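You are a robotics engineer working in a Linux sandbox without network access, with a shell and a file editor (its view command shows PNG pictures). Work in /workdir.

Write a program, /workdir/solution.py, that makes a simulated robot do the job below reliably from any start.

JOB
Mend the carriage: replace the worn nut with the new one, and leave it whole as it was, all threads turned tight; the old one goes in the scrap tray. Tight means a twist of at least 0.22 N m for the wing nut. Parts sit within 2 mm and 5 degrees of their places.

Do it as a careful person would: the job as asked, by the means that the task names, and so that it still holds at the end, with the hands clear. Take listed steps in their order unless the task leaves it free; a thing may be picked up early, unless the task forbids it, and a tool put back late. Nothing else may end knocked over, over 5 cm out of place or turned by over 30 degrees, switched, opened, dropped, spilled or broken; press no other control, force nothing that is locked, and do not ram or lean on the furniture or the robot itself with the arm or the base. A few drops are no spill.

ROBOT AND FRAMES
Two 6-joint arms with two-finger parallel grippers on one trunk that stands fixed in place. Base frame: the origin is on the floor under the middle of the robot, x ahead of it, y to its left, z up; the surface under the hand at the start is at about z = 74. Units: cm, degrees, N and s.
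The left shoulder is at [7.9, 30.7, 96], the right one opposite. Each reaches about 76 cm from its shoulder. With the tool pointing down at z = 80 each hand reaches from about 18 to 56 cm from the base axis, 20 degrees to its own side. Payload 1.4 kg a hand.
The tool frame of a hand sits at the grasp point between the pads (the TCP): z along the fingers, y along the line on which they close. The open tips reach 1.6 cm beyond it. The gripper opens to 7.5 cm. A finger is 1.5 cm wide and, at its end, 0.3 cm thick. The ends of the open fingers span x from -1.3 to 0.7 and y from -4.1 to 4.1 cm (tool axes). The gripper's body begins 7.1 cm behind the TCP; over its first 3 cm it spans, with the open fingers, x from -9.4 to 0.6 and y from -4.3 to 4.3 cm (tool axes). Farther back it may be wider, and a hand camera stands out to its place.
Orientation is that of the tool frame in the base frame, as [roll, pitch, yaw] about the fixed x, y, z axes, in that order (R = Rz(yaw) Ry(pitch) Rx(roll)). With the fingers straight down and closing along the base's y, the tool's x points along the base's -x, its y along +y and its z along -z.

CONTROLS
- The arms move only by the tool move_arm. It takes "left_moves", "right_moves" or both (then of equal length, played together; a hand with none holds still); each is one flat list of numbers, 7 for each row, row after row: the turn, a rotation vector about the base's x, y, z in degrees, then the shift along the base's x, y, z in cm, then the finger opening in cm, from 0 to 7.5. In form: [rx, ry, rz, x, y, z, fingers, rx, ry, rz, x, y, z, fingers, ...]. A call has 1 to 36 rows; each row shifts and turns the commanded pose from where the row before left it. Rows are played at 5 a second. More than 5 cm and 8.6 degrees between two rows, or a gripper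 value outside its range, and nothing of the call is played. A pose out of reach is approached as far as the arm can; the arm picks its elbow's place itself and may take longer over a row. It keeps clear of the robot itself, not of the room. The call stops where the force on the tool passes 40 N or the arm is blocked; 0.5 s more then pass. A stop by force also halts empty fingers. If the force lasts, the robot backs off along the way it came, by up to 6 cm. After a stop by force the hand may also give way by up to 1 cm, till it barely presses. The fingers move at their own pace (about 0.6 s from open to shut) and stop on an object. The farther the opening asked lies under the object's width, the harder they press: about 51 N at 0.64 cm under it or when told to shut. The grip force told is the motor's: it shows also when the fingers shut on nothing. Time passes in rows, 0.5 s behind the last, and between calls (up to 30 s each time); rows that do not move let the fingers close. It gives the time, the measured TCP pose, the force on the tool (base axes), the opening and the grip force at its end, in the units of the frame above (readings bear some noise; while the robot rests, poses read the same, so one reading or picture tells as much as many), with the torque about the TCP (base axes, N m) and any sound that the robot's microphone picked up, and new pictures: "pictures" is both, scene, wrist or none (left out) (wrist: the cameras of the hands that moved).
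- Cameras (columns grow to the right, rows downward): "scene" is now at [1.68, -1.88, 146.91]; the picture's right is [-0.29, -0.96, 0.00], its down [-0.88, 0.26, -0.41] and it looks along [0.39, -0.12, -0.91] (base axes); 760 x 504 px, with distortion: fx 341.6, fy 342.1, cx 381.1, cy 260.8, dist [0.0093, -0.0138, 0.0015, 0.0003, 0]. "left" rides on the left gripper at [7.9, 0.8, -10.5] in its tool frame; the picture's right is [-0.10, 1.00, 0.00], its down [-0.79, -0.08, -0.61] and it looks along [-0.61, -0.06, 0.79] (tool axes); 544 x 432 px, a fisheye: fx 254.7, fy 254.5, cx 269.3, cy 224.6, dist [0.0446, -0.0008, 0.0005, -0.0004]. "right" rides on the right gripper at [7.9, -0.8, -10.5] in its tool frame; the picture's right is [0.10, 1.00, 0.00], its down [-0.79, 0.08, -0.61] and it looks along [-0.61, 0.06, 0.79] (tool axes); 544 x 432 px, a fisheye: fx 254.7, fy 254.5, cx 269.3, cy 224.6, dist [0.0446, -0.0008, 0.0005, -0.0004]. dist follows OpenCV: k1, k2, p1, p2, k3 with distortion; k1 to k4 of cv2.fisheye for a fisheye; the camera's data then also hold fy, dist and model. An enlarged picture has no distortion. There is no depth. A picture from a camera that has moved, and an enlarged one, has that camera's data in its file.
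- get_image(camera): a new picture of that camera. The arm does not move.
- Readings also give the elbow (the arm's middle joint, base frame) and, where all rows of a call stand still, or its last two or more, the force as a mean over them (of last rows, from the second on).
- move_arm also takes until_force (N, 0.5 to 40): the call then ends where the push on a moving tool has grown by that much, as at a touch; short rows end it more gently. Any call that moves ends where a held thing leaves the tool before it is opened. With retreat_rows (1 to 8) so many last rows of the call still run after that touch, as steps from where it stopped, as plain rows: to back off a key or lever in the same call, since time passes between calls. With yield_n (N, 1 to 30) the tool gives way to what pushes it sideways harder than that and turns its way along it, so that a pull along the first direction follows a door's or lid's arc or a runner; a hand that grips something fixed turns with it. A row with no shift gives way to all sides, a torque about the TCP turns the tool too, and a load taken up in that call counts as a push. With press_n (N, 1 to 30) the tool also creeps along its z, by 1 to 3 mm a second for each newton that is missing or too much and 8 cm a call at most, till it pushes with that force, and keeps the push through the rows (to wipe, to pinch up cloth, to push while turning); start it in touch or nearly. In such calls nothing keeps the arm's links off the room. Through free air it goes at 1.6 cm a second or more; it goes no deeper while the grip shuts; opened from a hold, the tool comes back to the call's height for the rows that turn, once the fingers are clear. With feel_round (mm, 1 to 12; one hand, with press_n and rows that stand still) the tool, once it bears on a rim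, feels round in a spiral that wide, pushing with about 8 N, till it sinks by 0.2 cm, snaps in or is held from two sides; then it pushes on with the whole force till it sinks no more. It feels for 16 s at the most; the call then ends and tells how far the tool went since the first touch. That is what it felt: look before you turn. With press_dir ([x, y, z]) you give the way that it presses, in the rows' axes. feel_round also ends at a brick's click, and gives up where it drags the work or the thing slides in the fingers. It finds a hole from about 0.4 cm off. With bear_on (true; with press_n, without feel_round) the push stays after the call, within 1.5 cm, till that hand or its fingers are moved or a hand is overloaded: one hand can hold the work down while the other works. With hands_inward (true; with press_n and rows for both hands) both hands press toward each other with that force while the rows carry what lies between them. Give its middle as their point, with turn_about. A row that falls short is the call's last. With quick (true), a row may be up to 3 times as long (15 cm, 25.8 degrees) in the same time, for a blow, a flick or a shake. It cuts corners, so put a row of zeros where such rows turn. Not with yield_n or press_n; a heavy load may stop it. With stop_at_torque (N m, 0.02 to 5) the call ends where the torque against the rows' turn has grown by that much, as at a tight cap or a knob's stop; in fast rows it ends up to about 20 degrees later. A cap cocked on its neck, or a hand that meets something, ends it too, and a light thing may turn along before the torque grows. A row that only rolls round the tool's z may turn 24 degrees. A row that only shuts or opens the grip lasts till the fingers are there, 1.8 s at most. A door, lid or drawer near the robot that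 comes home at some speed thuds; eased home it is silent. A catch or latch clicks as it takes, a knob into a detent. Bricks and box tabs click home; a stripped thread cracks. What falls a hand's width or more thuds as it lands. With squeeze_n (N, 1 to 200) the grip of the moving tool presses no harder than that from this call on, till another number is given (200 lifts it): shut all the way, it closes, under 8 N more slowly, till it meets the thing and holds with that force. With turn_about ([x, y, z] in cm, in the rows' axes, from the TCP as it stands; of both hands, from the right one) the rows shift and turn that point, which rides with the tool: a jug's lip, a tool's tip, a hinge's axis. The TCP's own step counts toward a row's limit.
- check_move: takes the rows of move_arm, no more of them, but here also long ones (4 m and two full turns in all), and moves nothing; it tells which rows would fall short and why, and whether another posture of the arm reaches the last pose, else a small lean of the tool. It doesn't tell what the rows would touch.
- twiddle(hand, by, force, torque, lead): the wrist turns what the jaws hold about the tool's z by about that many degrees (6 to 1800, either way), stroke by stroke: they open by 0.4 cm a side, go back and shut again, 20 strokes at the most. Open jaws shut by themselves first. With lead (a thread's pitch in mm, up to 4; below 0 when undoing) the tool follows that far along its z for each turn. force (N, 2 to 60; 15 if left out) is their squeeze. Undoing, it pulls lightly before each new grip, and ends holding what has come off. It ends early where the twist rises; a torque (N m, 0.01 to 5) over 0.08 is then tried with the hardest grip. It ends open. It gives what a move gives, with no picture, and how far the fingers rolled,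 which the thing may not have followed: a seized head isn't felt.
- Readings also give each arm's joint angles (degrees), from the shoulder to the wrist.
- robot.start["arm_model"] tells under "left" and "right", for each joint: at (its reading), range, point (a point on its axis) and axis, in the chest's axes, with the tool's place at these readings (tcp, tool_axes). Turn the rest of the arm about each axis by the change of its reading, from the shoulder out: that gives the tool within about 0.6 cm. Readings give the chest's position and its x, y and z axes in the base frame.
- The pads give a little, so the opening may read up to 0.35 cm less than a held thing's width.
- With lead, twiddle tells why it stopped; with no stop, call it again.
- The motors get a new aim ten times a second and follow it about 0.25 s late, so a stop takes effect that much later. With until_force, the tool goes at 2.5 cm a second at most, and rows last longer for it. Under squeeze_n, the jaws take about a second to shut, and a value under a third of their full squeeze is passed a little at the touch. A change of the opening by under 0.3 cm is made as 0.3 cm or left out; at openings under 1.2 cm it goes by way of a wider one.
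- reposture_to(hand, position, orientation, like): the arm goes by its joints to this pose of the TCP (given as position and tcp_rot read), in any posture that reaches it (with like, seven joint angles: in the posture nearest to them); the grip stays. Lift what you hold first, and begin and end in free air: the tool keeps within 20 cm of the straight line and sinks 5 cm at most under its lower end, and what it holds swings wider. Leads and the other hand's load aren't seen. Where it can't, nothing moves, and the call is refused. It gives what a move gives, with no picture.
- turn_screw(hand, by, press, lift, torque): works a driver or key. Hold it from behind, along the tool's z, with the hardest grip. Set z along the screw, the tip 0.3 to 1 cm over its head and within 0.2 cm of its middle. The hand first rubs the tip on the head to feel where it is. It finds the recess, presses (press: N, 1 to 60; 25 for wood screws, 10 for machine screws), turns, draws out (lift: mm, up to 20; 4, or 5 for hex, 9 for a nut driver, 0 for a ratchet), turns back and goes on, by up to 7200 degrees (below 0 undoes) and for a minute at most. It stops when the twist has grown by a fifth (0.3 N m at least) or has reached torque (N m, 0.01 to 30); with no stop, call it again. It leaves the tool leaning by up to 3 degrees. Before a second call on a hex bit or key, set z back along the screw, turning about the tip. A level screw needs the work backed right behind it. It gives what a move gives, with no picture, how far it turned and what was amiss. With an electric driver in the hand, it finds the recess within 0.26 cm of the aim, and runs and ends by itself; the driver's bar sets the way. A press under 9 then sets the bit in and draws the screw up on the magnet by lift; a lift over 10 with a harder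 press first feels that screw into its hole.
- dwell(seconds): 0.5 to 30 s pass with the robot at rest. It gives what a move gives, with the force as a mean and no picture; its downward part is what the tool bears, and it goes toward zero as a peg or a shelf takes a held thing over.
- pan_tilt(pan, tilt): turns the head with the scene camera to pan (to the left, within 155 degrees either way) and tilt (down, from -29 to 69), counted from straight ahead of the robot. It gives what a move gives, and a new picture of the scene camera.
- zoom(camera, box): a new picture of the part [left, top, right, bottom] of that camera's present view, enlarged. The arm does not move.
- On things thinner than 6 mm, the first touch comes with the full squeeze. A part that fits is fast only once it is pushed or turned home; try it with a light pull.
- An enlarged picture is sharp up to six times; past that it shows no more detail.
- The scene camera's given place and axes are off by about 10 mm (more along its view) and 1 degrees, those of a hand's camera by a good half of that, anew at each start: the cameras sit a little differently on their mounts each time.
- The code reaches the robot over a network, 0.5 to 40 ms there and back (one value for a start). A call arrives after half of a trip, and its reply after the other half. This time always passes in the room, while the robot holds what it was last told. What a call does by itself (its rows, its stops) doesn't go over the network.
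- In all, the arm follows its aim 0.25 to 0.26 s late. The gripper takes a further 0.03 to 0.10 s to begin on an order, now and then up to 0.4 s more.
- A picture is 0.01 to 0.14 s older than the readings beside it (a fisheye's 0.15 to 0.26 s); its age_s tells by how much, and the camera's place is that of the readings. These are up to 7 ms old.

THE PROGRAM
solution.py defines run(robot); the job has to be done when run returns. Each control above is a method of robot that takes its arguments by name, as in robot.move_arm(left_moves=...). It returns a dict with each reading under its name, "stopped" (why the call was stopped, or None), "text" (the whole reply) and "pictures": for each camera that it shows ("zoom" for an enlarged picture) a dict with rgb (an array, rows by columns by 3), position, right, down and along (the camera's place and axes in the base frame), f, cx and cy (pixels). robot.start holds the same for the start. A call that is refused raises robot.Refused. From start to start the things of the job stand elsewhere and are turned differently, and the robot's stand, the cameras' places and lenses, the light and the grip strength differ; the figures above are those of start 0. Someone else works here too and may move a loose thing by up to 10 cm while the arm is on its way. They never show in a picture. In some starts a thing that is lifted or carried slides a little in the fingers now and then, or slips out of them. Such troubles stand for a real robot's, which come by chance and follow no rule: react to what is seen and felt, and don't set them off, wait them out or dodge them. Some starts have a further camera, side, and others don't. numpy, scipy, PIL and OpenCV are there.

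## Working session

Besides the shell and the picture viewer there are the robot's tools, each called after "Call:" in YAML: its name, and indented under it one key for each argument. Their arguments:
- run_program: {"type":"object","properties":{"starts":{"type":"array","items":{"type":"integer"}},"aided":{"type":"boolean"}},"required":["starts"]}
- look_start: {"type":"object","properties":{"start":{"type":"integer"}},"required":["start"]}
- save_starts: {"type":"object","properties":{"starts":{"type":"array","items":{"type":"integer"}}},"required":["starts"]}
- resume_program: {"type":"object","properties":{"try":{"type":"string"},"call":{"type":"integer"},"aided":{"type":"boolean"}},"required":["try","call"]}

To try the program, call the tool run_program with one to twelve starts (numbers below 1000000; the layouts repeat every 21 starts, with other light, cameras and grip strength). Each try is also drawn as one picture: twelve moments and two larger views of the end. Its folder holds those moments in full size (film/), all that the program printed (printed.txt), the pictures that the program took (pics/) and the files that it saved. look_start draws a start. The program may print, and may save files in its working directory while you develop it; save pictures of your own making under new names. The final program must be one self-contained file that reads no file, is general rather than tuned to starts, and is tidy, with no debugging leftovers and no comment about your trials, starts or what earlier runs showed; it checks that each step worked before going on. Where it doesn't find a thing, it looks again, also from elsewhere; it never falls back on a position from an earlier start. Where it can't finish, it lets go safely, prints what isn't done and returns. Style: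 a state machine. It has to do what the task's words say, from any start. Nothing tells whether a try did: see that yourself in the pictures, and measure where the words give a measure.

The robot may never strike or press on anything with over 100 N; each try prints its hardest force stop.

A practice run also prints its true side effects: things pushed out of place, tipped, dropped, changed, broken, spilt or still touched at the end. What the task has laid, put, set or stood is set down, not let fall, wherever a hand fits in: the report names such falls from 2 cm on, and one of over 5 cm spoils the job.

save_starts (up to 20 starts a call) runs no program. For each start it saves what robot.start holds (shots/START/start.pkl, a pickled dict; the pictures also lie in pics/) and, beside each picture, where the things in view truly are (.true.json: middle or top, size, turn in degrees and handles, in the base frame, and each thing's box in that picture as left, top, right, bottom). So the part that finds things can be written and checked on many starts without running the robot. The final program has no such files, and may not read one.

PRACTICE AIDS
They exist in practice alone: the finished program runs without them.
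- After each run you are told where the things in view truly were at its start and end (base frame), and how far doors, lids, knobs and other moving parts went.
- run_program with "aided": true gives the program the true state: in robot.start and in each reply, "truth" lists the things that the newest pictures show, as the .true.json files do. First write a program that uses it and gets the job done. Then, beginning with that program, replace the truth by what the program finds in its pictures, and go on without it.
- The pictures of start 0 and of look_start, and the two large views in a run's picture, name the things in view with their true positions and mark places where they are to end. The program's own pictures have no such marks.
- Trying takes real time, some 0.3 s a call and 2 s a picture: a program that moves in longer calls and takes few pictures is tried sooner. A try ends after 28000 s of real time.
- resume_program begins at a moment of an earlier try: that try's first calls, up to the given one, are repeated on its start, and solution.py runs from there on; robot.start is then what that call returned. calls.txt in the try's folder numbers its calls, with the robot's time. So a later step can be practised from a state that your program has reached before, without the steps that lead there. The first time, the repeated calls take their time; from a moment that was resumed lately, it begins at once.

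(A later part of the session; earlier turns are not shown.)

```bash
cd /workdir/dev && cat p6_job.py
```

```text
# ---------------------------------------------------------------- choosing and making moves

YAWS = np.arange(-135, 136, 7.5)
LEANS = (12, 18, 24, 30, 36, 42, 48)
SWING_LEANS = (-30, -24, -18, -12, 0, 12, 24, 36, 42, 48)
HOVER = 3.5
TIP = 4.5           # degrees by which the new nut is tipped to enter its pocket
DOWN = np.array([0, 0, 0, 0, 0, -1.])
NO_WAY = 100.
FULL_SQUEEZE = 200
LOOKOUTS = [  # x, y (to the arm's own side), z, yaw, lean, opening
    (37, 12, 96, -10, 18, 7.5), (36, 28, 96, -10, 22, 2.5), (31, 24, 95, -20, 0, 5), (35, 0, 95, -30, 10, 6.5),
    (42, 20, 94, 20, 25, 3.5), (34, 38, 94, 15, 10, 7), (44, 6, 94, -40, 25, 4.5), (27, 10, 94, -50, 0, 3)]
VANTAGES = [(0, 7.5), (35, 3.5), (-25, 6), (18, 2.5), (-12, 5), (45, 7)]   # yaw to the arm's own side, opening


@dataclass
class Plan:
    cost: float
    arm: Arm
    lean: float
    yaw: float      # of the tool as it takes the thing
    goal: np.ndarray


class Handler:
    """Finds, picks, carries and puts things with either arm."""

    def __init__(self, robot):
        self.arms = [Arm(robot, side) for side in ('left', 'right')]
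        self.bench = Bench()

    def travel(self, arm, goal, opening=None):
        """Go to a pose low over the things, with the other arm out of the way."""
        for other in self.arms:
            if other is not arm:
                self.withdraw(other)
        self.skim(arm, goal, opening)

    def withdraw(self, arm):
        if not arm.withdrawn:
            self.skim(arm, tool_at((30, arm.sign * 40, TABLE + 22)))
            arm.withdrawn = True

    def skim(self, arm, goal, opening=None):
        points = hand_points(max(arm.width, opening or 0))
        room, step = 3., 3.5
        if arm.load:
            load = np.r_[lattice(2, *arm.load.shape.size[:2]), arm.load.corners()]
            points = np.r_[points, carry(arm.load.offset, load)]
            room, step, opening = 1.4, 2., None
        routes, length = [], norm(arm.miss(goal)[3:5]) + 1
        for detour in (0, 5, 10) if length > 20 else (0,):
            path = np.array([arm.hand] + between(arm.hand, goal, step * length / (length + detour)))
            path[:, 0, 3] -= detour * np.sin(np.linspace(0, np.pi, len(path)))
            X = np.array([carry(H, points) for H in path])
            lift = np.maximum((self.bench.heights(X, 2.) + room - X[..., 2]).max(1), 0)
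            path[:, 2, 3] = np.maximum(path[:, 2, 3], maximum_filter1d((path[:, 2, 3] + lift) * (lift > 0), 3))
            routes.append((lift.max() + 2 * lift.mean() + .2 * detour, detour, path))
        path = min(routes)[2]
        if path[0, 2, 3] > arm.hand[2, 3] + .3:
            arm.glide(path[0])
        lag = (arm.lag if arm.load else arm.lasting_lag) + DOWN * np.clip(arm.lag[5], 0, .8)
        arm.follow([blend(path[0], path[1], .4), *path[1:-1], blend(path[-2], path[-1], .6), path[-1]], lag, opening,
                   step + .5)
        if abs(arm.miss(goal)[5]) > .8:
            arm.glide(goal)

    def costs(self, arm, thing, M, lean, hover=HOVER):
        """How awkward a grip on the thing at M is, for each of the tool's yaws."""
        costs = np.full(len(YAWS), NO_WAY)
        offset = M[:2, 3] - arm.chain.points[0, :2]
        if norm(offset) > 75:
            return costs
        ahead = np.degrees(np.arctan2(offset[1], offset[0]))
        poses = [thing.grasp(M, yaw, lean) for yaw in YAWS]
        X = np.array([carry(H, hand_points(thing.grip.opening)) for H in poses])
        room = X[..., 2] - self.bench.heights(X, .8, thing)
        room = np.minimum(room[:, :4].min(1) + 2.5, room[:, 4:].min(1))
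        first = np.argmin(np.abs(YAWS - ahead))
        for indices in (range(first, len(YAWS)), range(first, -1, -1)):
            q = arm.chain.home
            for i in indices:
                q, slack = arm.slack(poses[i], q)
                if slack > 2:
                    slack = min(slack, arm.slack(shift(z=hover) @ poses[i], q)[1] + 1.5)
                if slack < -8:
                    break
                if slack > 2 and room[i] > 1.2:
                    costs[i] = abs(lean) / 12 + abs(YAWS[i] - ahead) / 120 + 14 / slack + max(0, 2.4 - room[i])
        return costs

    def best_put(self, thing, costs, yaw, goal, any_heading):
        """Cost and pose for putting down at goal a thing gripped at this yaw; the plate keeps its ends' places."""
        M, period = thing.pose, 360 if thing is self.bench.plate else 180
        needed = wrap(heading(goal) - heading(M), period)
        turns = YAWS - yaw if any_heading else needed + np.array([-period, 0, period])
        total = np.interp(yaw + turns, YAWS, costs, NO_WAY, NO_WAY) + np.abs(turns) / 180
        return total.min(), pose(goal[:3, 3]) @ turn(z=heading(M) + turns[total.argmin()])

    def plan(self, thing, goal, any_heading):
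        """The best way for one arm to take a thing to goal, or None."""
        M, plans = thing.pose, []
        yaws = YAWS
        if thing.grip.yaw is not None:
            yaws = wrap(heading(M) + thing.grip.yaw, 180) + np.array([-180, 0, 180])
        for lean, arm in product(LEANS, self.arms):
            if plans and min(plan.cost for plan in plans) < lean / 6 + .5:
                break
            takes = np.interp(yaws, YAWS, self.costs(arm, thing, M, lean), NO_WAY, NO_WAY)
            if takes.min() < 10:
                puts = self.costs(arm, thing, goal, lean)
                if thing is self.bench.new:
                    puts = np.maximum(puts, self.costs(arm, thing, goal, lean - 1.5 * TIP))
                for yaw, take in zip(yaws, takes):
                    put, end = self.best_put(thing, puts, yaw, goal, any_heading)
                    if max(take, put) < 10:
                        plans.append(Plan(take + put, arm, lean, yaw, end))
        return min(plans, key=lambda plan: plan.cost, default=None)

    def spots(self, thing, near):
        """Bare places on the table, with room for the fingers, nearest first."""
        bench = self.bench
        a, b = thing.shape.size[:2] if thing is bench.plate else (2.5, 2.5)
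        R = flat(bench.carriage.pose, 0)[:3, :3]
        places = lattice(1.5, 12, 33) + (38, 0, TABLE)
        places = places[on_grid(bench.free, places[:, None] + lattice(1, a + 1, b + 1) @ R.T).all(1)]
        around = lattice(1.5, a + 2.5, b + 1.5) @ R.T
        places = places[(bench.heights(places[:, None] + around, 1.2, thing) < TABLE + .1).all(1)]
        spots = []
        for place in sorted(places, key=lambda p: norm(p[:2] - near[:2])):
            if len(spots) < 10 and all(norm(place - spot[:3, 3]) > 4 for spot in spots):
                spots.append(pose(place, R))
        return spots

    def look_out(self, arm, x, y, z, yaw, lean, opening):
        self.travel(arm, tool_at((x, arm.sign * y, z), arm.sign * yaw, lean), opening)

    def look_at(self, thing, yaw=0., opening=7.5, arm=None):
        """Point a hand's camera, by default the nearer one's, at the thing's last place."""
        x, y = thing.pose[:2, 3]
        arm = arm or self.arms[int(y < 0)]
        shoulder = arm.chain.points[0, :2]
        offset = np.array([np.clip(x, 32, 54), y]) - shoulder
        reach, ahead = np.clip(norm(offset) - 2, 26, 54), np.degrees(np.arctan2(offset[1], offset[0]))
        place = shoulder + offset * reach / norm(offset)
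        self.travel(arm, tool_at((*place, TABLE + 16), ahead + arm.sign * yaw, reach - 26), opening)
        return arm

    def find(self, thing):
        """Look for a lost thing: first round its last place, then all over the table."""
        bench, thing.lost = self.bench, True
        for vantage in VANTAGES[:3] if thing.pose is not None else ():
            if bench.search(self.look_at(thing, *vantage), thing, close=True):
                return
        for arm, lookout in product(self.arms, LOOKOUTS):
            self.look_out(arm, *lookout)
            if bench.search(arm, thing, close=False):
                return
        raise Setback(f'the {thing.name} was not found')

    def close_on(self, arm, width, squeeze=FULL_SQUEEZE):
        """Shut the fingers; True if they stop on something this wide."""
        arm.grip(0, squeeze_n=squeeze)
        if arm.width > width + .25:
            arm.grip(0)
        return abs(arm.width - width + .1) < .35

    def check_load(self, arm):
        if not arm.holds:
            raise Setback(f'the {arm.load.name} slipped out of the fingers')

    def hand_for(self, arm, M, exact=True):
        """The hand's pose that brings the load, as it now sits in the fingers, to M."""
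        self.check_load(arm)
        if not self.bench.see_held(arm) and exact:
            raise Setback(f'the {arm.load.name} is not seen in the fingers')
        dinsert(self.bench, arm, arm.load, M)  # DEV
        return M @ inv(arm.load.offset)

    def pick(self, thing, plan):
        arm, bench = plan.arm, self.bench
        start = thing.pose

        def grasp():
            turned = 0 if thing.grip.yaw is None else heading(thing.pose @ inv(start))
            return thing.grasp(thing.pose, plan.yaw + turned, plan.lean)

        def look():
            bench.see_carriage(arm)
            if not bench.see_again(arm, thing):
                thing.lost = True
                raise Setback(f'the {thing.name} is not where it was')

        self.travel(arm, shift(z=HOVER) @ grasp(), thing.grip.opening)
        look()
        arm.glide(shift(z=.4) @ grasp())
        higher = 0.
        for _ in range(5):
            look()
            arm.settle(shift(z=higher) @ grasp())
            if self.close_on(arm, thing.grip.width) or thing.tumbled and arm.width > 1:
                thing.ride(arm)
                return self.lift_clear(arm)
            higher += .15 * (arm.width > thing.grip.width)
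            arm.grip(thing.grip.opening)
        raise Setback(f'the grip on the {thing.name} missed')

    def lift_clear(self, arm):
        """Raise the load straight off whatever passes through it."""
        self.check_load(arm)
        thing, bench = arm.load, self.bench
        clear = thing.pose[2, 3] + .6
        if bench.is_over_seat(thing):
            clear = bench.seat(thing)[2, 3] + self.entry(thing) + .4
        if thing.pose[2, 3] < clear:
            arm.creep(shift(z=clear - thing.pose[2, 3]) @ arm.hand, .8, 3.)
        self.check_load(arm)
        bench.see_held(arm)
        if thing.pose[2, 3] < clear - .4:
            raise Setback(f'the {thing.name} did not come up with the hand')

    def entry(self, thing):
        """The height over its seat at which a part first meets the carriage."""
        if thing in self.bench.wings:
            return STUD_TOP - WING_SEAT
        return NUT_SEAT + NEW_NUT.size[2] - PLATE_SEAT if thing is self.bench.plate else PLATE_SEAT - NUT_SEAT

    def bring(self, arm, goal, over):
        self.bench.call_roll(arm)
        self.travel(arm, shift(z=over) @ goal @ inv(arm.load.offset))
        self.check_load(arm)
        self.bench.see_carriage(arm)

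    def release(self, arm, M, free):
        """Open the fingers once the hand's lag is nearly what it was in free air."""
        thing = arm.load
        arm.ease_off(free + .5)
        thing.lay(M)
        arm.grip(thing.grip.opening)
        arm.lift(HOVER)
        self.bench.see_carriage(arm)

    def let_go(self, arm):
        """Lower whatever the hand holds until it rests, open the fingers and lift them clear."""
        thing = arm.load
        if thing and arm.width > .2:
            arm.creep(shift(z=TABLE - thing.pose[2, 3]) @ arm.hand, .6, .8)
        if thing:
            thing.lay(thing.pose)
            thing.lost = True
        arm.grip(arm.opening or min(arm.width + 1.6, 7.5))
        if arm.hand[2, 3] < TABLE + 12:
            arm.lift(HOVER)

    def set_down(self, arm, goal):
        """Stand the load on a level surface."""
        thing = arm.load
        arm.glide(shift(z=.3) @ self.hand_for(arm, goal, exact=False))
        free = arm.lag[5]
        arm.creep(shift(z=-.3) @ self.hand_for(arm, goal, exact=False), .4, .7)
        self.check_load(arm)
        self.bench.see_held(arm)
        if min(thing.pose[2, 3], carry(arm.hand, hand_points(arm.width))[:, 2].min()) > goal[2, 3] + .6:
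            raise Setback(f'the {thing.name} met something on its way down')
        self.release(arm, flat(thing.pose, goal[2, 3]), free)
        if not self.bench.see_again(arm, thing):
            thing.lost = True
            raise Setback(f'the {thing.name} does not stand where it was put')

    def slide_in(self, arm, target):
        """Slide the load towards the target under a light push, until it sinks."""
        level = arm.hand[2, 3]
        for _ in range(8):
            across = np.clip((target - arm.load.pose)[:2, 3], -.15, .15)
            arm.nudge(*[np.r_[0, 0, 0, across, -.1] / 3] * 3)
            if arm.hand[2, 3] < level - .25:
                return

    def insert(self, arm, goal):
        """Lower the load onto its seat; the nut, which has no lead-in, is tipped into a corner of its pocket."""
        thing, bench = arm.load, self.bench
        entry, home = self.entry(thing), THREAD if thing in bench.wings else 0

        def hand_for(M, height):
            bench.see_carriage(arm)
            return shift(z=height) @ self.hand_for(arm, M)

        self.bring(arm, goal, entry + 1.5)
        x, y = np.sign((inv(goal) @ arm.hand)[:2, 2]) * (thing is bench.new)
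        tipped = goal @ shift(-.18 * x, -.18 * y) @ turn(-TIP * y, TIP * x)
        for _ in range(6):
            arm.glide(hand_for(tipped, entry + .7))
            arm.settle(hand_for(tipped, entry + .5), .07, .3, 5)
            free = arm.lag[5]
            arm.creep(hand_for(tipped, home - .15), .3, .6)
            for sticks in range(3):
                H = hand_for(goal, home - .15)
                if bench.height(thing) < home + min(.45, (entry - home) * .55):
                    if tilt(thing.pose) > 3:
                        arm.glide(H)
                    return self.release(arm, flat(thing.pose, goal[2, 3] + home), free + .3)
                if sticks < 2:
                    self.slide_in(arm, goal @ shift(.15 * x, .15 * y))
                    arm.creep(H, .3, .5)
            arm.ease_off(free)
            self.lift_clear(arm)
        raise Setback(f'the {thing.name} does not go in')

    def set_aside(self, arm):
        """Stand the load on the nearest bare place."""
        thing = arm.load
        lean = np.degrees(np.arccos(-(inv(thing.offset))[2, 2]))
        for spot in self.spots(thing, thing.pose[:3, 3]):
            cost, goal = self.best_put(thing, self.costs(arm, thing, spot, lean), yaw_of(arm.hand), spot,
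                                       thing is not self.bench.plate)
            if cost < 10:
                self.bring(arm, goal, 1.4)
                return self.set_down(arm, goal)
        raise Setback(f'there is no room for the {thing.name}')

    def park(self, thing, near):
        """Move a thing to a bare place near this point."""
        for spot in self.spots(thing, near):
            plan = self.plan(thing, spot, thing is not self.bench.plate)
            if plan:
                self.pick(thing, plan)
                self.bring(plan.arm, plan.goal, 1.4)
                return self.set_down(plan.arm, plan.goal)
        raise Setback(f'the {thing.name} cannot be reached')

    def swings(self, thing, arm, way):
        """The widest swing of the hand's lean, down (way 1) or up (way -1), that rights a tumbled thing."""
        top = thing.pose[:3, 2]
        yaw = np.degrees(np.arctan2(-way * top[1], -way * top[0]))
        leans = SWING_LEANS[::-way]
        takes = (lean for lean in leans
                 if np.interp(yaw, YAWS, self.costs(arm, thing, thing.pose, lean), NO_WAY, NO_WAY) < 12)
        take = next(takes, None)
        if take is not None:
            for lean, spot in product(leans[::-1], self.spots(thing, np.array([34, arm.sign * 14]))[:3]):
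                costs = self.costs(arm, thing, spot, lean)
                if costs.min() < 10 and way * (take - lean) < tilt(thing.pose) + 6:
                    return [Plan(way * (lean - take), arm, take, yaw, thing.grasp(spot, YAWS[costs.argmin()], lean))]
        return []

    def stand_up(self, thing):
        """Take a tumbled thing from its top side and let it go as nearly upright as the hand can lean."""
        for _ in range(5):
            if not thing.tumbled:
                return
            plans = [plan for arm in self.arms for way in (1, -1) for plan in self.swings(thing, arm, way)]
            if not plans:
                break
            plan = min(plans, key=lambda plan: plan.cost)
            dplan(thing, plan)  # DEV
            self.pick(thing, plan)
            self.travel(plan.arm, shift(z=2) @ plan.goal)
            self.let_go(plan.arm)
            self.find(thing)
        raise Setback(f'the {thing.name} lies on its side')

    def fetch(self, thing, goal, any_heading):
        """Pick a thing up so that it can be put at goal, by way of the table's middle if need be."""
        for _ in range(2):
            plan = self.plan(thing, goal, any_heading)
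            dplan(thing, plan)  # DEV
            if plan and plan.lean <= 36:
                self.pick(thing, plan)
                return plan
            self.park(thing, np.array([40., 0]))
        raise Setback(f'the {thing.name} cannot be brought to its place')
```

```bash
cd /workdir/dev && cat p7_states.py
```

```text
# ---------------------------------------------------------------- turning a wing nut

STROKE_SQUEEZE = 30
WINDOWS = {97.5: 0, 112.5: 3, 120: 3.4, 180: 5}     # spans of yaw for quarter or half turns, and their worth
TIGHT = .48         # N m; the margin over the job's 0.22 covers the friction in the reading


class Turner:
    """Turns a wing nut on its stud, stroke by stroke, within the yaws that an arm can reach."""

    def __init__(self, handler, wing):
        self.handler, self.bench, self.wing = handler, handler.bench, wing
        options = []
        for arm, lean in product(handler.arms, (18, 24, 30, 36)):
            costs = handler.costs(arm, wing, self.bench.seat(wing), lean, hover=1.8)
            for (i, low), (j, high) in product(enumerate(YAWS), repeat=2):
                if high - low in WINDOWS and costs[i:j + 1].max() < 10:
                    score = WINDOWS[high - low] - costs[i:j + 1].mean() - costs[i:j + 1].max() / 2
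                    options.append((score, arm, lean, low, high))
        if not options:
            raise Setback('a wing nut is out of reach')
        _, self.arm, self.lean, self.low, self.high = max(options, key=lambda option: option[0])
        self.yaw, self.lag, self.by_tips = (self.low + self.high) / 2, np.zeros(6), True
        dwindow(self)  # DEV

    @property
    def height(self):
        return self.bench.height(self.wing)

    @property
    def nearly_off(self):
        return self.height > THREAD - .17

    def poses(self, end, step):
        """Tool poses round the stud, up to this yaw."""
        M = shift(z=self.height) @ self.bench.seat(self.wing)
        yaws = np.linspace(self.yaw, end, int(abs(end - self.yaw) / step) + 2)[1:]
        self.yaw = end
        return [self.wing.grasp(M, yaw, self.lean, -.35 * self.by_tips) for yaw in yaws]

    def look(self):
        for _ in range(3):
            if self.bench.see_on_stud(self.arm, self.wing):
                return
            self.arm.grip(self.arm.opening)
            self.bench.see_carriage(self.arm)
        self.wing.lost = True
        raise Setback('a wing nut is not seen on its stud')

    def approach(self):
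        """Bring the open fingers down round the wing nut."""
        self.handler.travel(self.arm, shift(z=HOVER) @ self.poses(self.yaw, 1)[0], self.wing.grip.opening)
        self.bench.see_carriage(self.arm)
        self.bench.see_plate_again(self.arm)
        self.look()
        self.arm.glide(self.poses(self.yaw, 1)[0])

    def grip(self, way, squeeze):
        """Swing the open fingers back and take the wing tips or, where they must hold a loose nut steady, the hub.

        In a narrow window the two grips take turns.
        """
        arm, wing = self.arm, self.wing
        period, phase = 180 if self.high - self.low >= 180 else 90, 90 * self.nearly_off
        start = self.low if way > 0 else self.high
        for _ in range(3):
            yaw = start + way * ((way * (heading(wing.pose) + phase - start) + 4) % period - 4)
            self.by_tips = abs(wrap(heading(wing.pose) - yaw, 180)) < 45
            if abs(yaw - self.yaw) > 6:
                poses = self.poses(yaw, 14)
                arm.follow(poses + poses[-1:], arm.lasting_lag, swing=17, quick=True)
            self.look()
            if abs(wrap(heading(wing.pose) - self.yaw, 90)) < 6:
                break
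        for _ in range(4):
            self.by_tips = abs(wrap(heading(wing.pose) - self.yaw, 180)) < 45
            H = self.poses(self.yaw + wrap(heading(wing.pose) - self.yaw, 90), 90)[0]
            arm.settle(H, .15, .2, 4)
            self.lag = arm.lasting_lag
            if self.handler.close_on(arm, WING_SPAN if self.by_tips else wing.grip.width, squeeze):
                dstroke(self)  # DEV
                return
            print('   regrip', DR[0].n, arm.width, arm.miss(H)[3:])  # DEV
            arm.grip(wing.grip.opening)
            self.look()
        raise Setback('the grip on a wing nut missed')

    def turn_to(self, yaw, press=0., torque=TIGHT):
        """Turn the gripped wing nut, unless the twist grows by this torque first."""
        before = self.yaw
        try:
            self.arm.follow(self.poses(yaw, 7.6), self.lag - DOWN * press, stop_at_torque=torque)
        except Setback:
            self.yaw, self.lag = yaw_of(self.arm.hand), np.zeros(6)
        self.wing.lay(shift(z=(self.yaw - before) * PITCH / 360) @ spin(self.wing.pose, self.yaw - before))

    def comes_off(self):
        """Pull lightly; the hand goes back down if the thread still holds."""
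        arm, before, lag = self.arm, self.arm.hand, self.arm.lag
        self.wing.ride(arm)
        resting = self.wing.pose
        arm.lift(2.3)
        rise = arm.hand[2, 3] - before[2, 3]
        dtug(arm, before)  # DEV
        if rise > 1.1 or rise > .5 and self.bench.see_held(arm) and self.wing.pose[2, 3] > resting[2, 3] + .35:
            return True
        self.wing.lay(resting)
        arm.follow([shift(z=z) @ before for z in (1.8, 1.2, .6, .2, 0)], lag)
        return False

    def undo(self):
        """Turn the wing nut off its stud; it ends in the hand."""
        arm = self.arm
        self.approach()
        turning = False
        for _ in range(45):
            seated, nearly_off = self.height < .1, self.nearly_off
            self.grip(1, FULL_SQUEEZE if seated else STROKE_SQUEEZE)
            off = nearly_off and not turning and self.comes_off()
            if not off:
                self.turn_to(self.high, .25 * nearly_off, 2 * TIGHT if seated else TIGHT)
                turning = self.yaw == self.high
                off = nearly_off and not self.by_tips and self.comes_off()
            if off:
                arm.grip(0, squeeze_n=FULL_SQUEEZE)
                return self.handler.lift_clear(arm)
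            arm.grip(self.wing.grip.opening)
        raise Setback('a wing nut does not come off')

    def is_tight(self):
        """Turn on in small steps until the twist rises."""
        twists = [self.arm.torque[2]]
        while self.yaw > self.low and twists[-1] < TIGHT and len(twists) < 45:
            self.turn_to(max(self.low, self.yaw - (4 if twists[-1] > .12 else 7)), torque=2 * TIGHT)
            twists.append(self.arm.torque[2])
        dtwists(self, twists)  # DEV
        return twists[-1] >= TIGHT

    def do_up(self):
        """Run the wing nut down its stud and tighten it; False if it binds or does not take the thread."""
        arm, wing = self.arm, self.wing
        self.approach()
        expected = self.height
        while self.height < expected + 4 * PITCH:
            self.grip(-1, FULL_SQUEEZE if self.height < .2 else STROKE_SQUEEZE)
            start, free = self.yaw, (self.height - .03) / PITCH * 360
            if free > 10:
                self.turn_to(max(self.low, self.yaw - free), .35 * self.nearly_off)
            tight = self.is_tight()
            arm.grip(wing.grip.opening)
            expected -= max(start - self.yaw, 30) * PITCH / 360
            if tight:
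                self.look()
                break
        arm.lift(HOVER)
        return tight and self.height < .3


# ---------------------------------------------------------------- the job

class Job(Handler):
    """Each state does one step, checks it and names the next one."""

    def __init__(self, robot):
        super().__init__(robot)
        self.tight = [False, False]

    def find_carriage(self):
        for arm, lookout in product(self.arms, LOOKOUTS):
            self.look_out(arm, *lookout)
            arm.calibrate()
            self.bench.spot_carriage(arm)
            if not self.bench.carriage.lost:
                return 'calibrate_arms'
        raise Setback('the carriage was not found')

    def calibrate_arms(self):
        bench = self.bench
        for arm in self.arms:
            for count, vantage in enumerate(VANTAGES):
                self.look_at(bench.carriage, *vantage, arm)
                arm.calibrate()
                if not (arm.sightings and bench.see_carriage(arm)):
                    bench.spot_carriage(arm)
                if count and min(arm.calibrations, arm.sightings) >= 2:
                    break
            else:
                raise Setback(f'the {arm.side} camera does not make out its fingers and the carriage')
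        return 'survey_table'

    def survey_table(self):
        bench = self.bench
        for arm, lookout in product(self.arms[::-1], LOOKOUTS[:3]):
            self.look_out(arm, *lookout)
            bench.see_carriage(arm)
            view = arm.look()
            bench.map(arm, view)
            for thing in (bench.new, bench.tray):
                if thing.lost:
                    bench.spot(arm, thing, view)
        for thing in (bench.new, bench.tray):
            if thing.lost:
                self.find(thing)
        return 'take_off_wing_nuts'

    def take_off_wing_nuts(self):
        for wing in self.bench.wings:
            if self.bench.is_over_seat(wing):
                turner = Turner(self, wing)
                turner.undo()
                self.set_aside(turner.arm)
        return 'take_off_plate'

    def take_off_plate(self):
        bench = self.bench
        bench.cover(False)
        if bench.is_over_seat(bench.plate):
            self.park(bench.plate, bench.plate.pose[:3, 3])
        return 'scrap_worn_nut'

    def scrap_worn_nut(self):
        bench = self.bench
        if not bench.is_scrapped():
            before = bench.tray.pose
            plan = self.fetch(bench.worn, before @ shift(z=TRAY_FLOOR), True)
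            self.bring(plan.arm, plan.goal, 4)
            if not bench.see_again(plan.arm, bench.tray):
                bench.tray.lost = True
                raise Setback('the scrap tray is not where it was')
            self.set_down(plan.arm, bench.tray.pose @ inv(before) @ plan.goal)
            if not bench.is_scrapped():
                raise Setback('the worn nut is not seen in the scrap tray')
        return 'seat_new_nut'

    def put_on_seat(self, thing):
        bench = self.bench
        if not bench.is_seated(thing):
            plan = self.fetch(thing, bench.seat(thing), False)
            self.insert(plan.arm, plan.goal)
            if not (bench.see_near_seat(plan.arm, thing, 1.) and bench.is_seated(thing)):
                raise Setback(f'the {thing.name} does not sit in its place')

    def seat_new_nut(self):
        self.put_on_seat(self.bench.new)
        return 'put_on_plate'

    def put_on_plate(self):
        self.put_on_seat(self.bench.plate)
        self.bench.cover(True)
        return 'put_on_wing_nuts'

    def put_on_wing_nuts(self):
        bench = self.bench
        for i, wing in enumerate(bench.wings):
            if not bench.is_over_seat(wing):
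                plan = self.fetch(wing, shift(z=THREAD) @ bench.seat(wing), True)
                self.insert(plan.arm, shift(z=-THREAD) @ plan.goal)
            if not self.tight[i]:
                dstate(self, 'put_on_wing_nuts')  # DEV
                turner = Turner(self, wing)
                self.tight[i] = turner.do_up()
                if not self.tight[i]:
                    turner.undo()
                    raise Setback('a wing nut did not run down its stud')
        return 'check_scrap_tray'

    def check_scrap_tray(self):
        bench = self.bench
        arm = self.look_at(bench.worn)
        bench.see_carriage(arm)
        for thing in (bench.tray, bench.worn):
            if not bench.see_again(arm, thing):
                self.find(thing)
        return 'clear_hands' if bench.is_scrapped() else 'scrap_worn_nut'

    def clear_hands(self):
        for arm in self.arms:
            self.withdraw(arm)
        return 'done'

    def recover(self):
        """After a setback: get the hands clear, find what is lost, and put down what they still hold."""
        bench = self.bench
        for arm in self.arms:
            if arm.load and not arm.load.tumbled:
                try:
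                    self.lift_clear(arm)
                    continue
                except Setback as trouble:
                    print(f'recover: {trouble}')
            if not arm.withdrawn:
                self.let_go(arm)
        for thing in bench.things:
            if thing.lost and thing.pose is not None:
                self.find(thing)
        for arm in self.arms:
            if arm.load:
                self.set_aside(arm)
        for thing in bench.things:
            if not (thing is bench.worn and bench.is_scrapped()):
                self.stand_up(thing)

    def give_up(self, state):
        """Let go safely, and say which steps are left."""
        for step, arm in product((self.let_go, self.withdraw), self.arms):
            try:
                step(arm)
            except (Setback, arm.robot.Refused) as trouble:
                print(f'give_up: {trouble}')
        print('Not done:', ', '.join(STEPS[STEPS.index(state):]).replace('_', ' '))


STEPS = ['find_carriage', 'calibrate_arms', 'survey_table', 'take_off_wing_nuts', 'take_off_plate', 'scrap_worn_nut',
         'seat_new_nut', 'put_on_plate', 'put_on_wing_nuts', 'check_scrap_tray', 'clear_hands']
MOST_SETBACKS = 12


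def run(robot):
    job, state, setbacks, shaken = Job(robot), STEPS[0], 0, False
    job, state = dresume(job, state)  # DEV
    while state != 'done' and setbacks < MOST_SETBACKS:
        try:
            if shaken:
                job.recover()
                shaken = False
            dstate(job, state)  # DEV
            state = getattr(job, state)()
        except (Setback, robot.Refused) as trouble:
            print(f'{state}: {trouble}')
            setbacks, shaken = setbacks + 1, True
            dsetback(job, setbacks)  # DEV
    if state != 'done':
        job.give_up(state)
    dextra(job)  # DEV
```

```bash
cd /workdir/dev && cat p1_geom.py p2_vision.py
```

```text
import copy
from dataclasses import dataclass, replace
from functools import partial
from itertools import product

import cv2
import numpy as np
from scipy.ndimage import gaussian_filter1d, maximum_filter1d
from scipy.spatial import ConvexHull

inv = np.linalg.inv
norm = np.linalg.norm


# ---------------------------------------------------------------- poses (cm, degrees)

def rot(vector):
    return cv2.Rodrigues(np.radians(np.asarray(vector, float)))[0]


def rotvec(R):
    return np.degrees(cv2.Rodrigues(np.ascontiguousarray(R[:3, :3]))[0].ravel())


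def pose(p=(0, 0, 0), R=None):
    M = np.eye(4)
    M[:3, 3] = p
    if R is not None:
        M[:3, :3] = R
    return M


def shift(x=0., y=0., z=0.):
    return pose((x, y, z))


def turn(x=0., y=0., z=0.):
    return pose(R=rot((x, y, z)))


def twist(v):
    """Pose from a rotation vector and a shift."""
    return pose(v[3:6], rot(v[:3]))


def untwist(M):
    return np.r_[rotvec(M), M[:3, 3]]


def step_to(A, B):
    """The turn and the shift, in base axes, that take A to B."""
    return np.r_[rotvec(B @ inv(A)), B[:3, 3] - A[:3, 3]]


def stepped(A, step):
    return pose(A[:3, 3] + step[3:], rot(step[:3]) @ A[:3, :3])


def carry(M, points):
    return np.asarray(points, float) @ M[:3, :3].T + M[:3, 3]


def heading(M):
    return np.degrees(np.arctan2(M[1, 0] - M[0, 1], M[0, 0] + M[1, 1]))


def tilt(M):
    return np.degrees(np.arccos(np.clip(M[2, 2], -1, 1)))


def wrap(angle, period=360.):
    return (angle + period / 2) % period - period / 2


def blend(A, B, u):
    return stepped(A, u * step_to(A, B))


def spread(*sigmas):
    return np.diag(np.square(sigmas, dtype=float))


def lattice(step, x, y, z=0.):
    """Points in a box about the origin, with these half sizes."""
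    return np.array(list(product(*(step * np.arange(-round(h / step), round(h / step) + 1) for h in (x, y, z)))))


def sweep(limit, step):
    """Values up to the limit on either side of zero, the smallest first."""
    return sorted(np.arange(-limit, limit + step / 2, step), key=abs)


def attitudes(most, step=15):
    """Turns that tip a thing in any direction, by up to this many degrees."""
    return [turn(z=way) @ turn(y=angle) @ turn(z=-way) for angle in range(0, most + 1, step)
            for way in np.linspace(0, 360, int(360 / step * np.sin(np.radians(angle))) + 1, endpoint=False)]


def tool_at(p, yaw=0., lean=0.):
    """Tool pose with the fingers down, leaning away from the hand's camera."""
    return pose(p) @ turn(z=yaw) @ turn(y=180 - lean)


def yaw_of(H):
    return np.degrees(np.arctan2(-H[0, 1], H[1, 1]))


def flat(M, z):
    """The upright pose at height z that is nearest to M."""
    return shift(M[0, 3], M[1, 3], z) @ turn(z=heading(M))


def spin(H, angle):
    """H turned about the vertical through its own origin."""
    return pose(H[:3, 3], rot((0, 0, angle)) @ H[:3, :3])


def between(A, B, step=4., swing=7.5):
    """Tool poses from A to B; the yaw never passes behind the wrist."""
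    a, b = yaw_of(A), yaw_of(B)
    A, B = spin(A, -a), spin(B, -b)
    count = int(max(norm(B[:3, 3] - A[:3, 3]) / step, np.hypot(b - a, norm(rotvec(B @ inv(A)))) / swing)) + 1
    return [spin(blend(A, B, u), a + u * (b - a)) for u in np.arange(1, count + 1) / count]


class Chain:
    """Kinematics of one arm."""
    MOVING = [0, 1, 3, 4, 5, 6]
    LEAST_BEND = 14.    # of the elbow; a straighter arm shakes and misreads forces

    def __init__(self, model, chest):
        self.points = np.array(model['point'])[self.MOVING] + chest
        axes = np.array(model['axis'])[self.MOVING]
        self.axes = axes / norm(axes, axis=1)[:, None]
        self.home = np.array(model['at'])[self.MOVING]
        self.low, self.high = np.array(model['range'])[self.MOVING].T
        upper, lower = np.diff(self.points[1:4], axis=0)
        self.low[2] = self.home[2] - np.degrees(np.arccos(upper @ lower / norm(upper) / norm(lower))) + self.LEAST_BEND
        self.tool = pose(np.array(model['tcp']) + chest, rot(rotvec(np.array(model['tool_axes']).T)))

    def forward(self, q):
        """Tool pose, and its Jacobian (turn, then shift, per degree) in the base frame."""
        R, t = np.eye(3), np.zeros(3)
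        axes, points = np.empty((6, 3)), np.empty((6, 3))
        for j in range(6):
            axes[j], points[j] = R @ self.axes[j], R @ self.points[j] + t
            Q = rot(self.axes[j] * (q[j] - self.home[j]))
            t = t + R @ (self.points[j] - Q @ self.points[j])
            R = R @ Q
        H = pose(t, R) @ self.tool
        return H, np.r_[axes.T, np.radians(np.cross(axes, H[:3, 3] - points)).T]

    def inverse(self, H, q, offset=0.):
        """Joint readings near q that give H, and how far they miss it."""
        scale = np.array([.35, .35, .35, 1, 1, 1])
        q = np.array(q, float)
        for _ in range(30):
            now, J = self.forward(q + offset)
            miss = scale * np.r_[rotvec(H @ inv(now)), H[:3, 3] - now[:3, 3]]
            if norm(miss) < 2e-3:
                break
            J = J * scale[:, None]
            for _ in range(2):
                step = np.linalg.solve(J.T @ J + 2e-4 * np.eye(6), J.T @ miss)
                J = J * ~(((q <= self.low) & (step < 0)) | ((q >= self.high) & (step > 0)))
            moved = np.clip(q + step * 20 / max(20, np.abs(step).max()), self.low, self.high)
            if np.abs(moved - q).max() < 5e-3:
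                break
            q = moved
        return q, norm(miss)


# ---------------------------------------------------------------- pictures and edge fitting

# Colour weights that are higher inside an outline than outside it; ANY takes any contrast.
WARM = np.array([1., 0, -1])
BRIGHT_RED = np.array([1., 0, 0])
RED = np.array([.5, -1, .5])
NOT_BLUE = np.array([0, 2., -2])
LIGHT = np.ones(3) / 3
DARK = -LIGHT
ANY = np.zeros(3)


class View:
    """A picture and its lens."""

    def __init__(self, picture):
        self.rgb = np.asarray(picture['rgb'], np.float32)
        self.size = np.array(self.rgb.shape[1::-1])
        self.f = np.array([picture['f'], picture.get('fy', picture['f'])])
        self.centre = np.array([picture['cx'], picture['cy']])
        self.fisheye = np.array(picture['dist'][:4]) if picture.get('model') == 'fisheye' else None

    def bend(self, angle):
        return angle * (1 + sum(k * angle ** (2 * i + 2) for i, k in enumerate(self.fisheye)))

    def project(self, X):
        if self.fisheye is None:
            return X[..., :2] / np.maximum(X[..., 2:], .5) * self.f + self.centre
        r = norm(X[..., :2], axis=-1, keepdims=True) + 1e-9
        return X[..., :2] / r * self.bend(np.minimum(np.arctan2(r, X[..., 2:]), 1.6)) * self.f + self.centre

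    def rays(self, uv):
        xy = (np.asarray(uv, float) - self.centre) / self.f
        if self.fisheye is not None:
            r = norm(xy, axis=-1, keepdims=True) + 1e-9
            angles = np.linspace(0, 1.5, 200)
            xy = xy / r * np.tan(np.interp(r, self.bend(angles), angles))
        return np.concatenate([xy, np.ones_like(xy[..., :1])], -1)

    def shows(self, X, margin=4):
        uv = self.project(X)
        return (X[..., 2] > 2) & (uv > margin).all(-1) & (uv < self.size - 1 - margin).all(-1)

    def blurred(self, sigma):
        soft = copy.copy(self)
        soft.rgb = cv2.GaussianBlur(self.rgb, (0, 0), sigma)
        return soft

    def colours(self, uv):
        flat = np.asarray(uv, np.float32).reshape(len(uv), -1, 2)
        out = cv2.remap(self.rgb, flat[..., 0], flat[..., 1], cv2.INTER_LINEAR, borderMode=cv2.BORDER_REPLICATE)
        return out.reshape(uv.shape[:-1] + (3,))


def rounded(a, b, r, step=.3, centre=(0, 0)):
    """Outline of a rounded rectangle: rows of x, y and the outward normal."""
    rows = []
    for k, corner in enumerate([(a - r, b - r), (r - a, b - r), (r - a, r - b), (a - r, r - b)]):
        n = np.array([np.cos(k * np.pi / 2), np.sin(k * np.pi / 2)])
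        length = 2 * ((a if k % 2 else b) - r)
        count = round(length / step)
        for i in range(count):
            rows.append([*(corner + r * n + np.array([n[1], -n[0]]) * length * (1 - (i + .5) / count)), *n])
        count = round(r * np.pi / 2 / step)
        for i in range(count):
            angle = (k + (i + .5) / count) * np.pi / 2
            n = np.array([np.cos(angle), np.sin(angle)])
            rows.append([*(corner + r * n), *n])
    return np.array(rows) + [*centre, 0, 0]


def circle(r, centre=(0, 0), count=24):
    angle = (np.arange(count) + .5) * 2 * np.pi / count
    n = np.c_[np.cos(angle), np.sin(angle)]
    return np.c_[r * n + centre, n]


def rim(outline, z, colour):
    """Edge samples (point, tangent, colour weights) of an outline at height z."""
    n = len(outline)
    return np.c_[outline[:, :2], np.broadcast_to(z, n), -outline[:, 3], outline[:, 2], np.zeros(n),
                 np.tile(colour, (n, 1))]


def line(a, b, colour, count):
    """Edge samples from a to b, with the inside on their left as the camera sees them."""
    a, b = np.array(a, float), np.array(b, float)
    return np.c_[np.linspace(a, b, count), np.tile(np.r_[(b - a) / norm(b - a), colour], (count, 1))]


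def facing(outline, eye):
    return ((eye[:2] - outline[:, :2]) * outline[:, 2:]).sum(1) > 0


def lathe(*profile, centre=(0, 0)):
    """Corner points of a round part from its (radius, height) profile."""
    return np.vstack([rim(circle(r, centre, 48), z, ANY)[:, :3] for r, z in profile])


def slab(outline, z0, z1):
    return np.vstack([rim(outline, z, ANY)[:, :3] for z in (z0, z1)])


def silhouette(corners, eye, colour, step):
    """Edge samples round a convex part as it is seen from the eye."""
    rays = corners - eye
    along = rays.mean(0)
    u = np.cross(along, (.6, .8, .01))
    v = np.cross(along, u)
    image = rays @ np.c_[u / norm(u), v / norm(v)] / (rays @ along)[:, None] * (along @ along)
    ring = ConvexHull(image).vertices[::-1]
    ring = np.r_[ring, ring[0]]
    ends = np.r_[0, np.cumsum(norm(np.diff(image[ring], axis=0), axis=1))]
    at = np.interp(np.arange(step / 2, ends[-1], step), ends, np.arange(len(ring)))
    a, b = corners[ring[at.astype(int)]], corners[ring[at.astype(int) + 1]]
    return np.c_[a + (at % 1)[:, None] * (b - a), (b - a) / norm(b - a, axis=1)[:, None], np.tile(colour, (len(at), 1))]


def prism(outline, z0, z1, grow=0.):
    """A convex solid as rows of half spaces."""
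    o = outline[np.unique(outline[:, 2:].round(2), axis=0, return_index=True)[1]]
    sides = np.c_[o[:, 2:], np.zeros(len(o)), -(o[:, :2] * o[:, 2:]).sum(1) - grow]
    return np.r_[sides, [[0, 0, 1, -z1 - grow], [0, 0, -1, z0]]]


def hull(points, grow=0.):
    return np.unique(ConvexHull(points).equations.round(5), axis=0) - [0, 0, 0, grow]


def placed(solids, M):
    return [S @ inv(M) for S in solids]


def hidden(points, eye, solids):
    out = np.zeros(len(points), bool)
    for S in solids:
        depth, rate = points @ S[:, :3].T + S[:, 3], (eye - points) @ S[:, :3].T
        t = -depth / np.where(np.abs(rate) < 1e-9, 1e-9, rate)
        out |= np.where(rate >= 0, t, 1).min(1) > np.maximum(np.where(rate < 0, t, 0).max(1), .004)
    return out


def unhidden(edges, eye, solids):
    return edges[~hidden(edges[:, :3], eye, solids)]


def normals(view, M, edges):
    """Pixel, tangent and outward normal of every sample."""
    uv = view.project(carry(M, edges[:, :3]))
    t = view.project(carry(M, edges[:, :3] + .01 * edges[:, 3:6])) - uv
    t /= norm(t, axis=1)[:, None] + 1e-12
    return uv, t, np.c_[-t[:, 1], t[:, 0]]


def strength(step, edges):
    """How much a colour step from outside to inside speaks for each edge."""
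    colour = edges[:, 6:]
    return np.where(colour.any(1), (step * colour).sum(-1), norm(step, axis=-1) / 1.7)


def visible(view, M, model, blockers):
    eye = inv(M)[:3, 3]
    edges = unhidden(model(eye), eye, placed(blockers, inv(M)))
    return edges[view.shows(carry(M, edges[:, :3]))]


def scan(view, guesses, offsets, model, gap, blockers=(), keep=1):
    """The guesses, each moved by its best offset, whose edges stand out most; gap is in pixels."""
    soft, ranked = view.blurred(gap / 2), []
    for M in guesses:
        edges = visible(view, M, model, blockers)
        if len(edges) >= 8:
            n = gap * normals(view, M, edges)[2]
            uv = view.project(carry(M, edges[:, :3]) + offsets[:, None])
            score = np.tanh(strength(soft.colours(uv - n) - soft.colours(uv + n), edges) / 25).mean(1)
            ranked.append((score.max(), pose(offsets[score.argmax()]) @ M))
    return [M for _, M in sorted(ranked, key=lambda entry: -entry[0])[:keep]]


def search(view, M, edges, reach):
    """Where the picture has each edge, within reach pixels of the model."""
    offsets = np.arange(-reach - 3, reach + 3.1, .5)
    uv, t, n = normals(view, M, edges)
    grid = (uv[:, None, None] + offsets[:, None, None] * n[:, None, None]
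            + np.array([-1.5, 0, 1.5])[:, None] * t[:, None, None])
    slope = 2 * gaussian_filter1d(view.colours(grid).mean(2), 2, axis=1, order=1, mode='nearest')
    g = strength(-slope.swapaxes(0, 1), edges).T
    core = g[:, 6:-6]
    peaks = np.where((core >= g[:, 5:-7]) & (core >= g[:, 7:-5]), core, 0)
    k = np.argmax(peaks * np.exp(-.5 * (offsets[6:-6] / reach) ** 2), 1)
    i = np.arange(len(edges))
    a, b, c = g[i, k + 5], g[i, k + 6], g[i, k + 7]
    offset = offsets[k + 6] + .5 * np.clip(.5 * (a - c) / np.minimum(a - 2 * b + c, -1e-6), -1, 1)
    return uv + offset[:, None] * n, n, peaks[i, k] > 2


class Match:
    """A fitted pose in the camera's frame, with its support and its information matrix."""

    def __init__(self, M, count=0, share=0., information=None):
        self.M, self.count, self.share, self.information = M, count, share, information


def fit(view, guess, model, doubt, reaches=(12, 7, 4, 3, 3), blockers=(), start=None):
    """Fit model(eye) -> edges to the picture; doubt is the covariance of the guess."""
    M = guess if start is None else start
    prior = inv(doubt)
    for reach in reaches:
        edges = visible(view, M, model, blockers)
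        if len(edges) < 8:
            return Match(M)
        points = edges[:, :3]
        found, n, clear = search(view, M, edges, reach)
        for tolerance in (.6, .4, .3, .25):
            X = carry(M, points)
            uv = view.project(X)
            error = ((found - uv) * n).sum(1)
            g = np.stack([((view.project(X + 1e-3 * axis) - uv) * n).sum(1) for axis in M[:3, :3].T], 1) * 1e3
            J = np.c_[np.radians(np.cross(points, g)), g]
            s = max(1., reach * tolerance)
            w = clear / (1 + (error / s) ** 2) ** 2 / (1.5 * s) ** 2
            information = J.T @ (J * w[:, None])
            M = M @ twist(np.linalg.solve(information + prior, J.T @ (w * error) - prior @ untwist(inv(guess) @ M)))
    good = clear & (np.abs(((found - view.project(carry(M, points))) * n).sum(1)) < 1.5)
    match = Match(M, good.sum(), good.mean(), information)
    match.debug = (view, points, good)  # DEV
    return match
```

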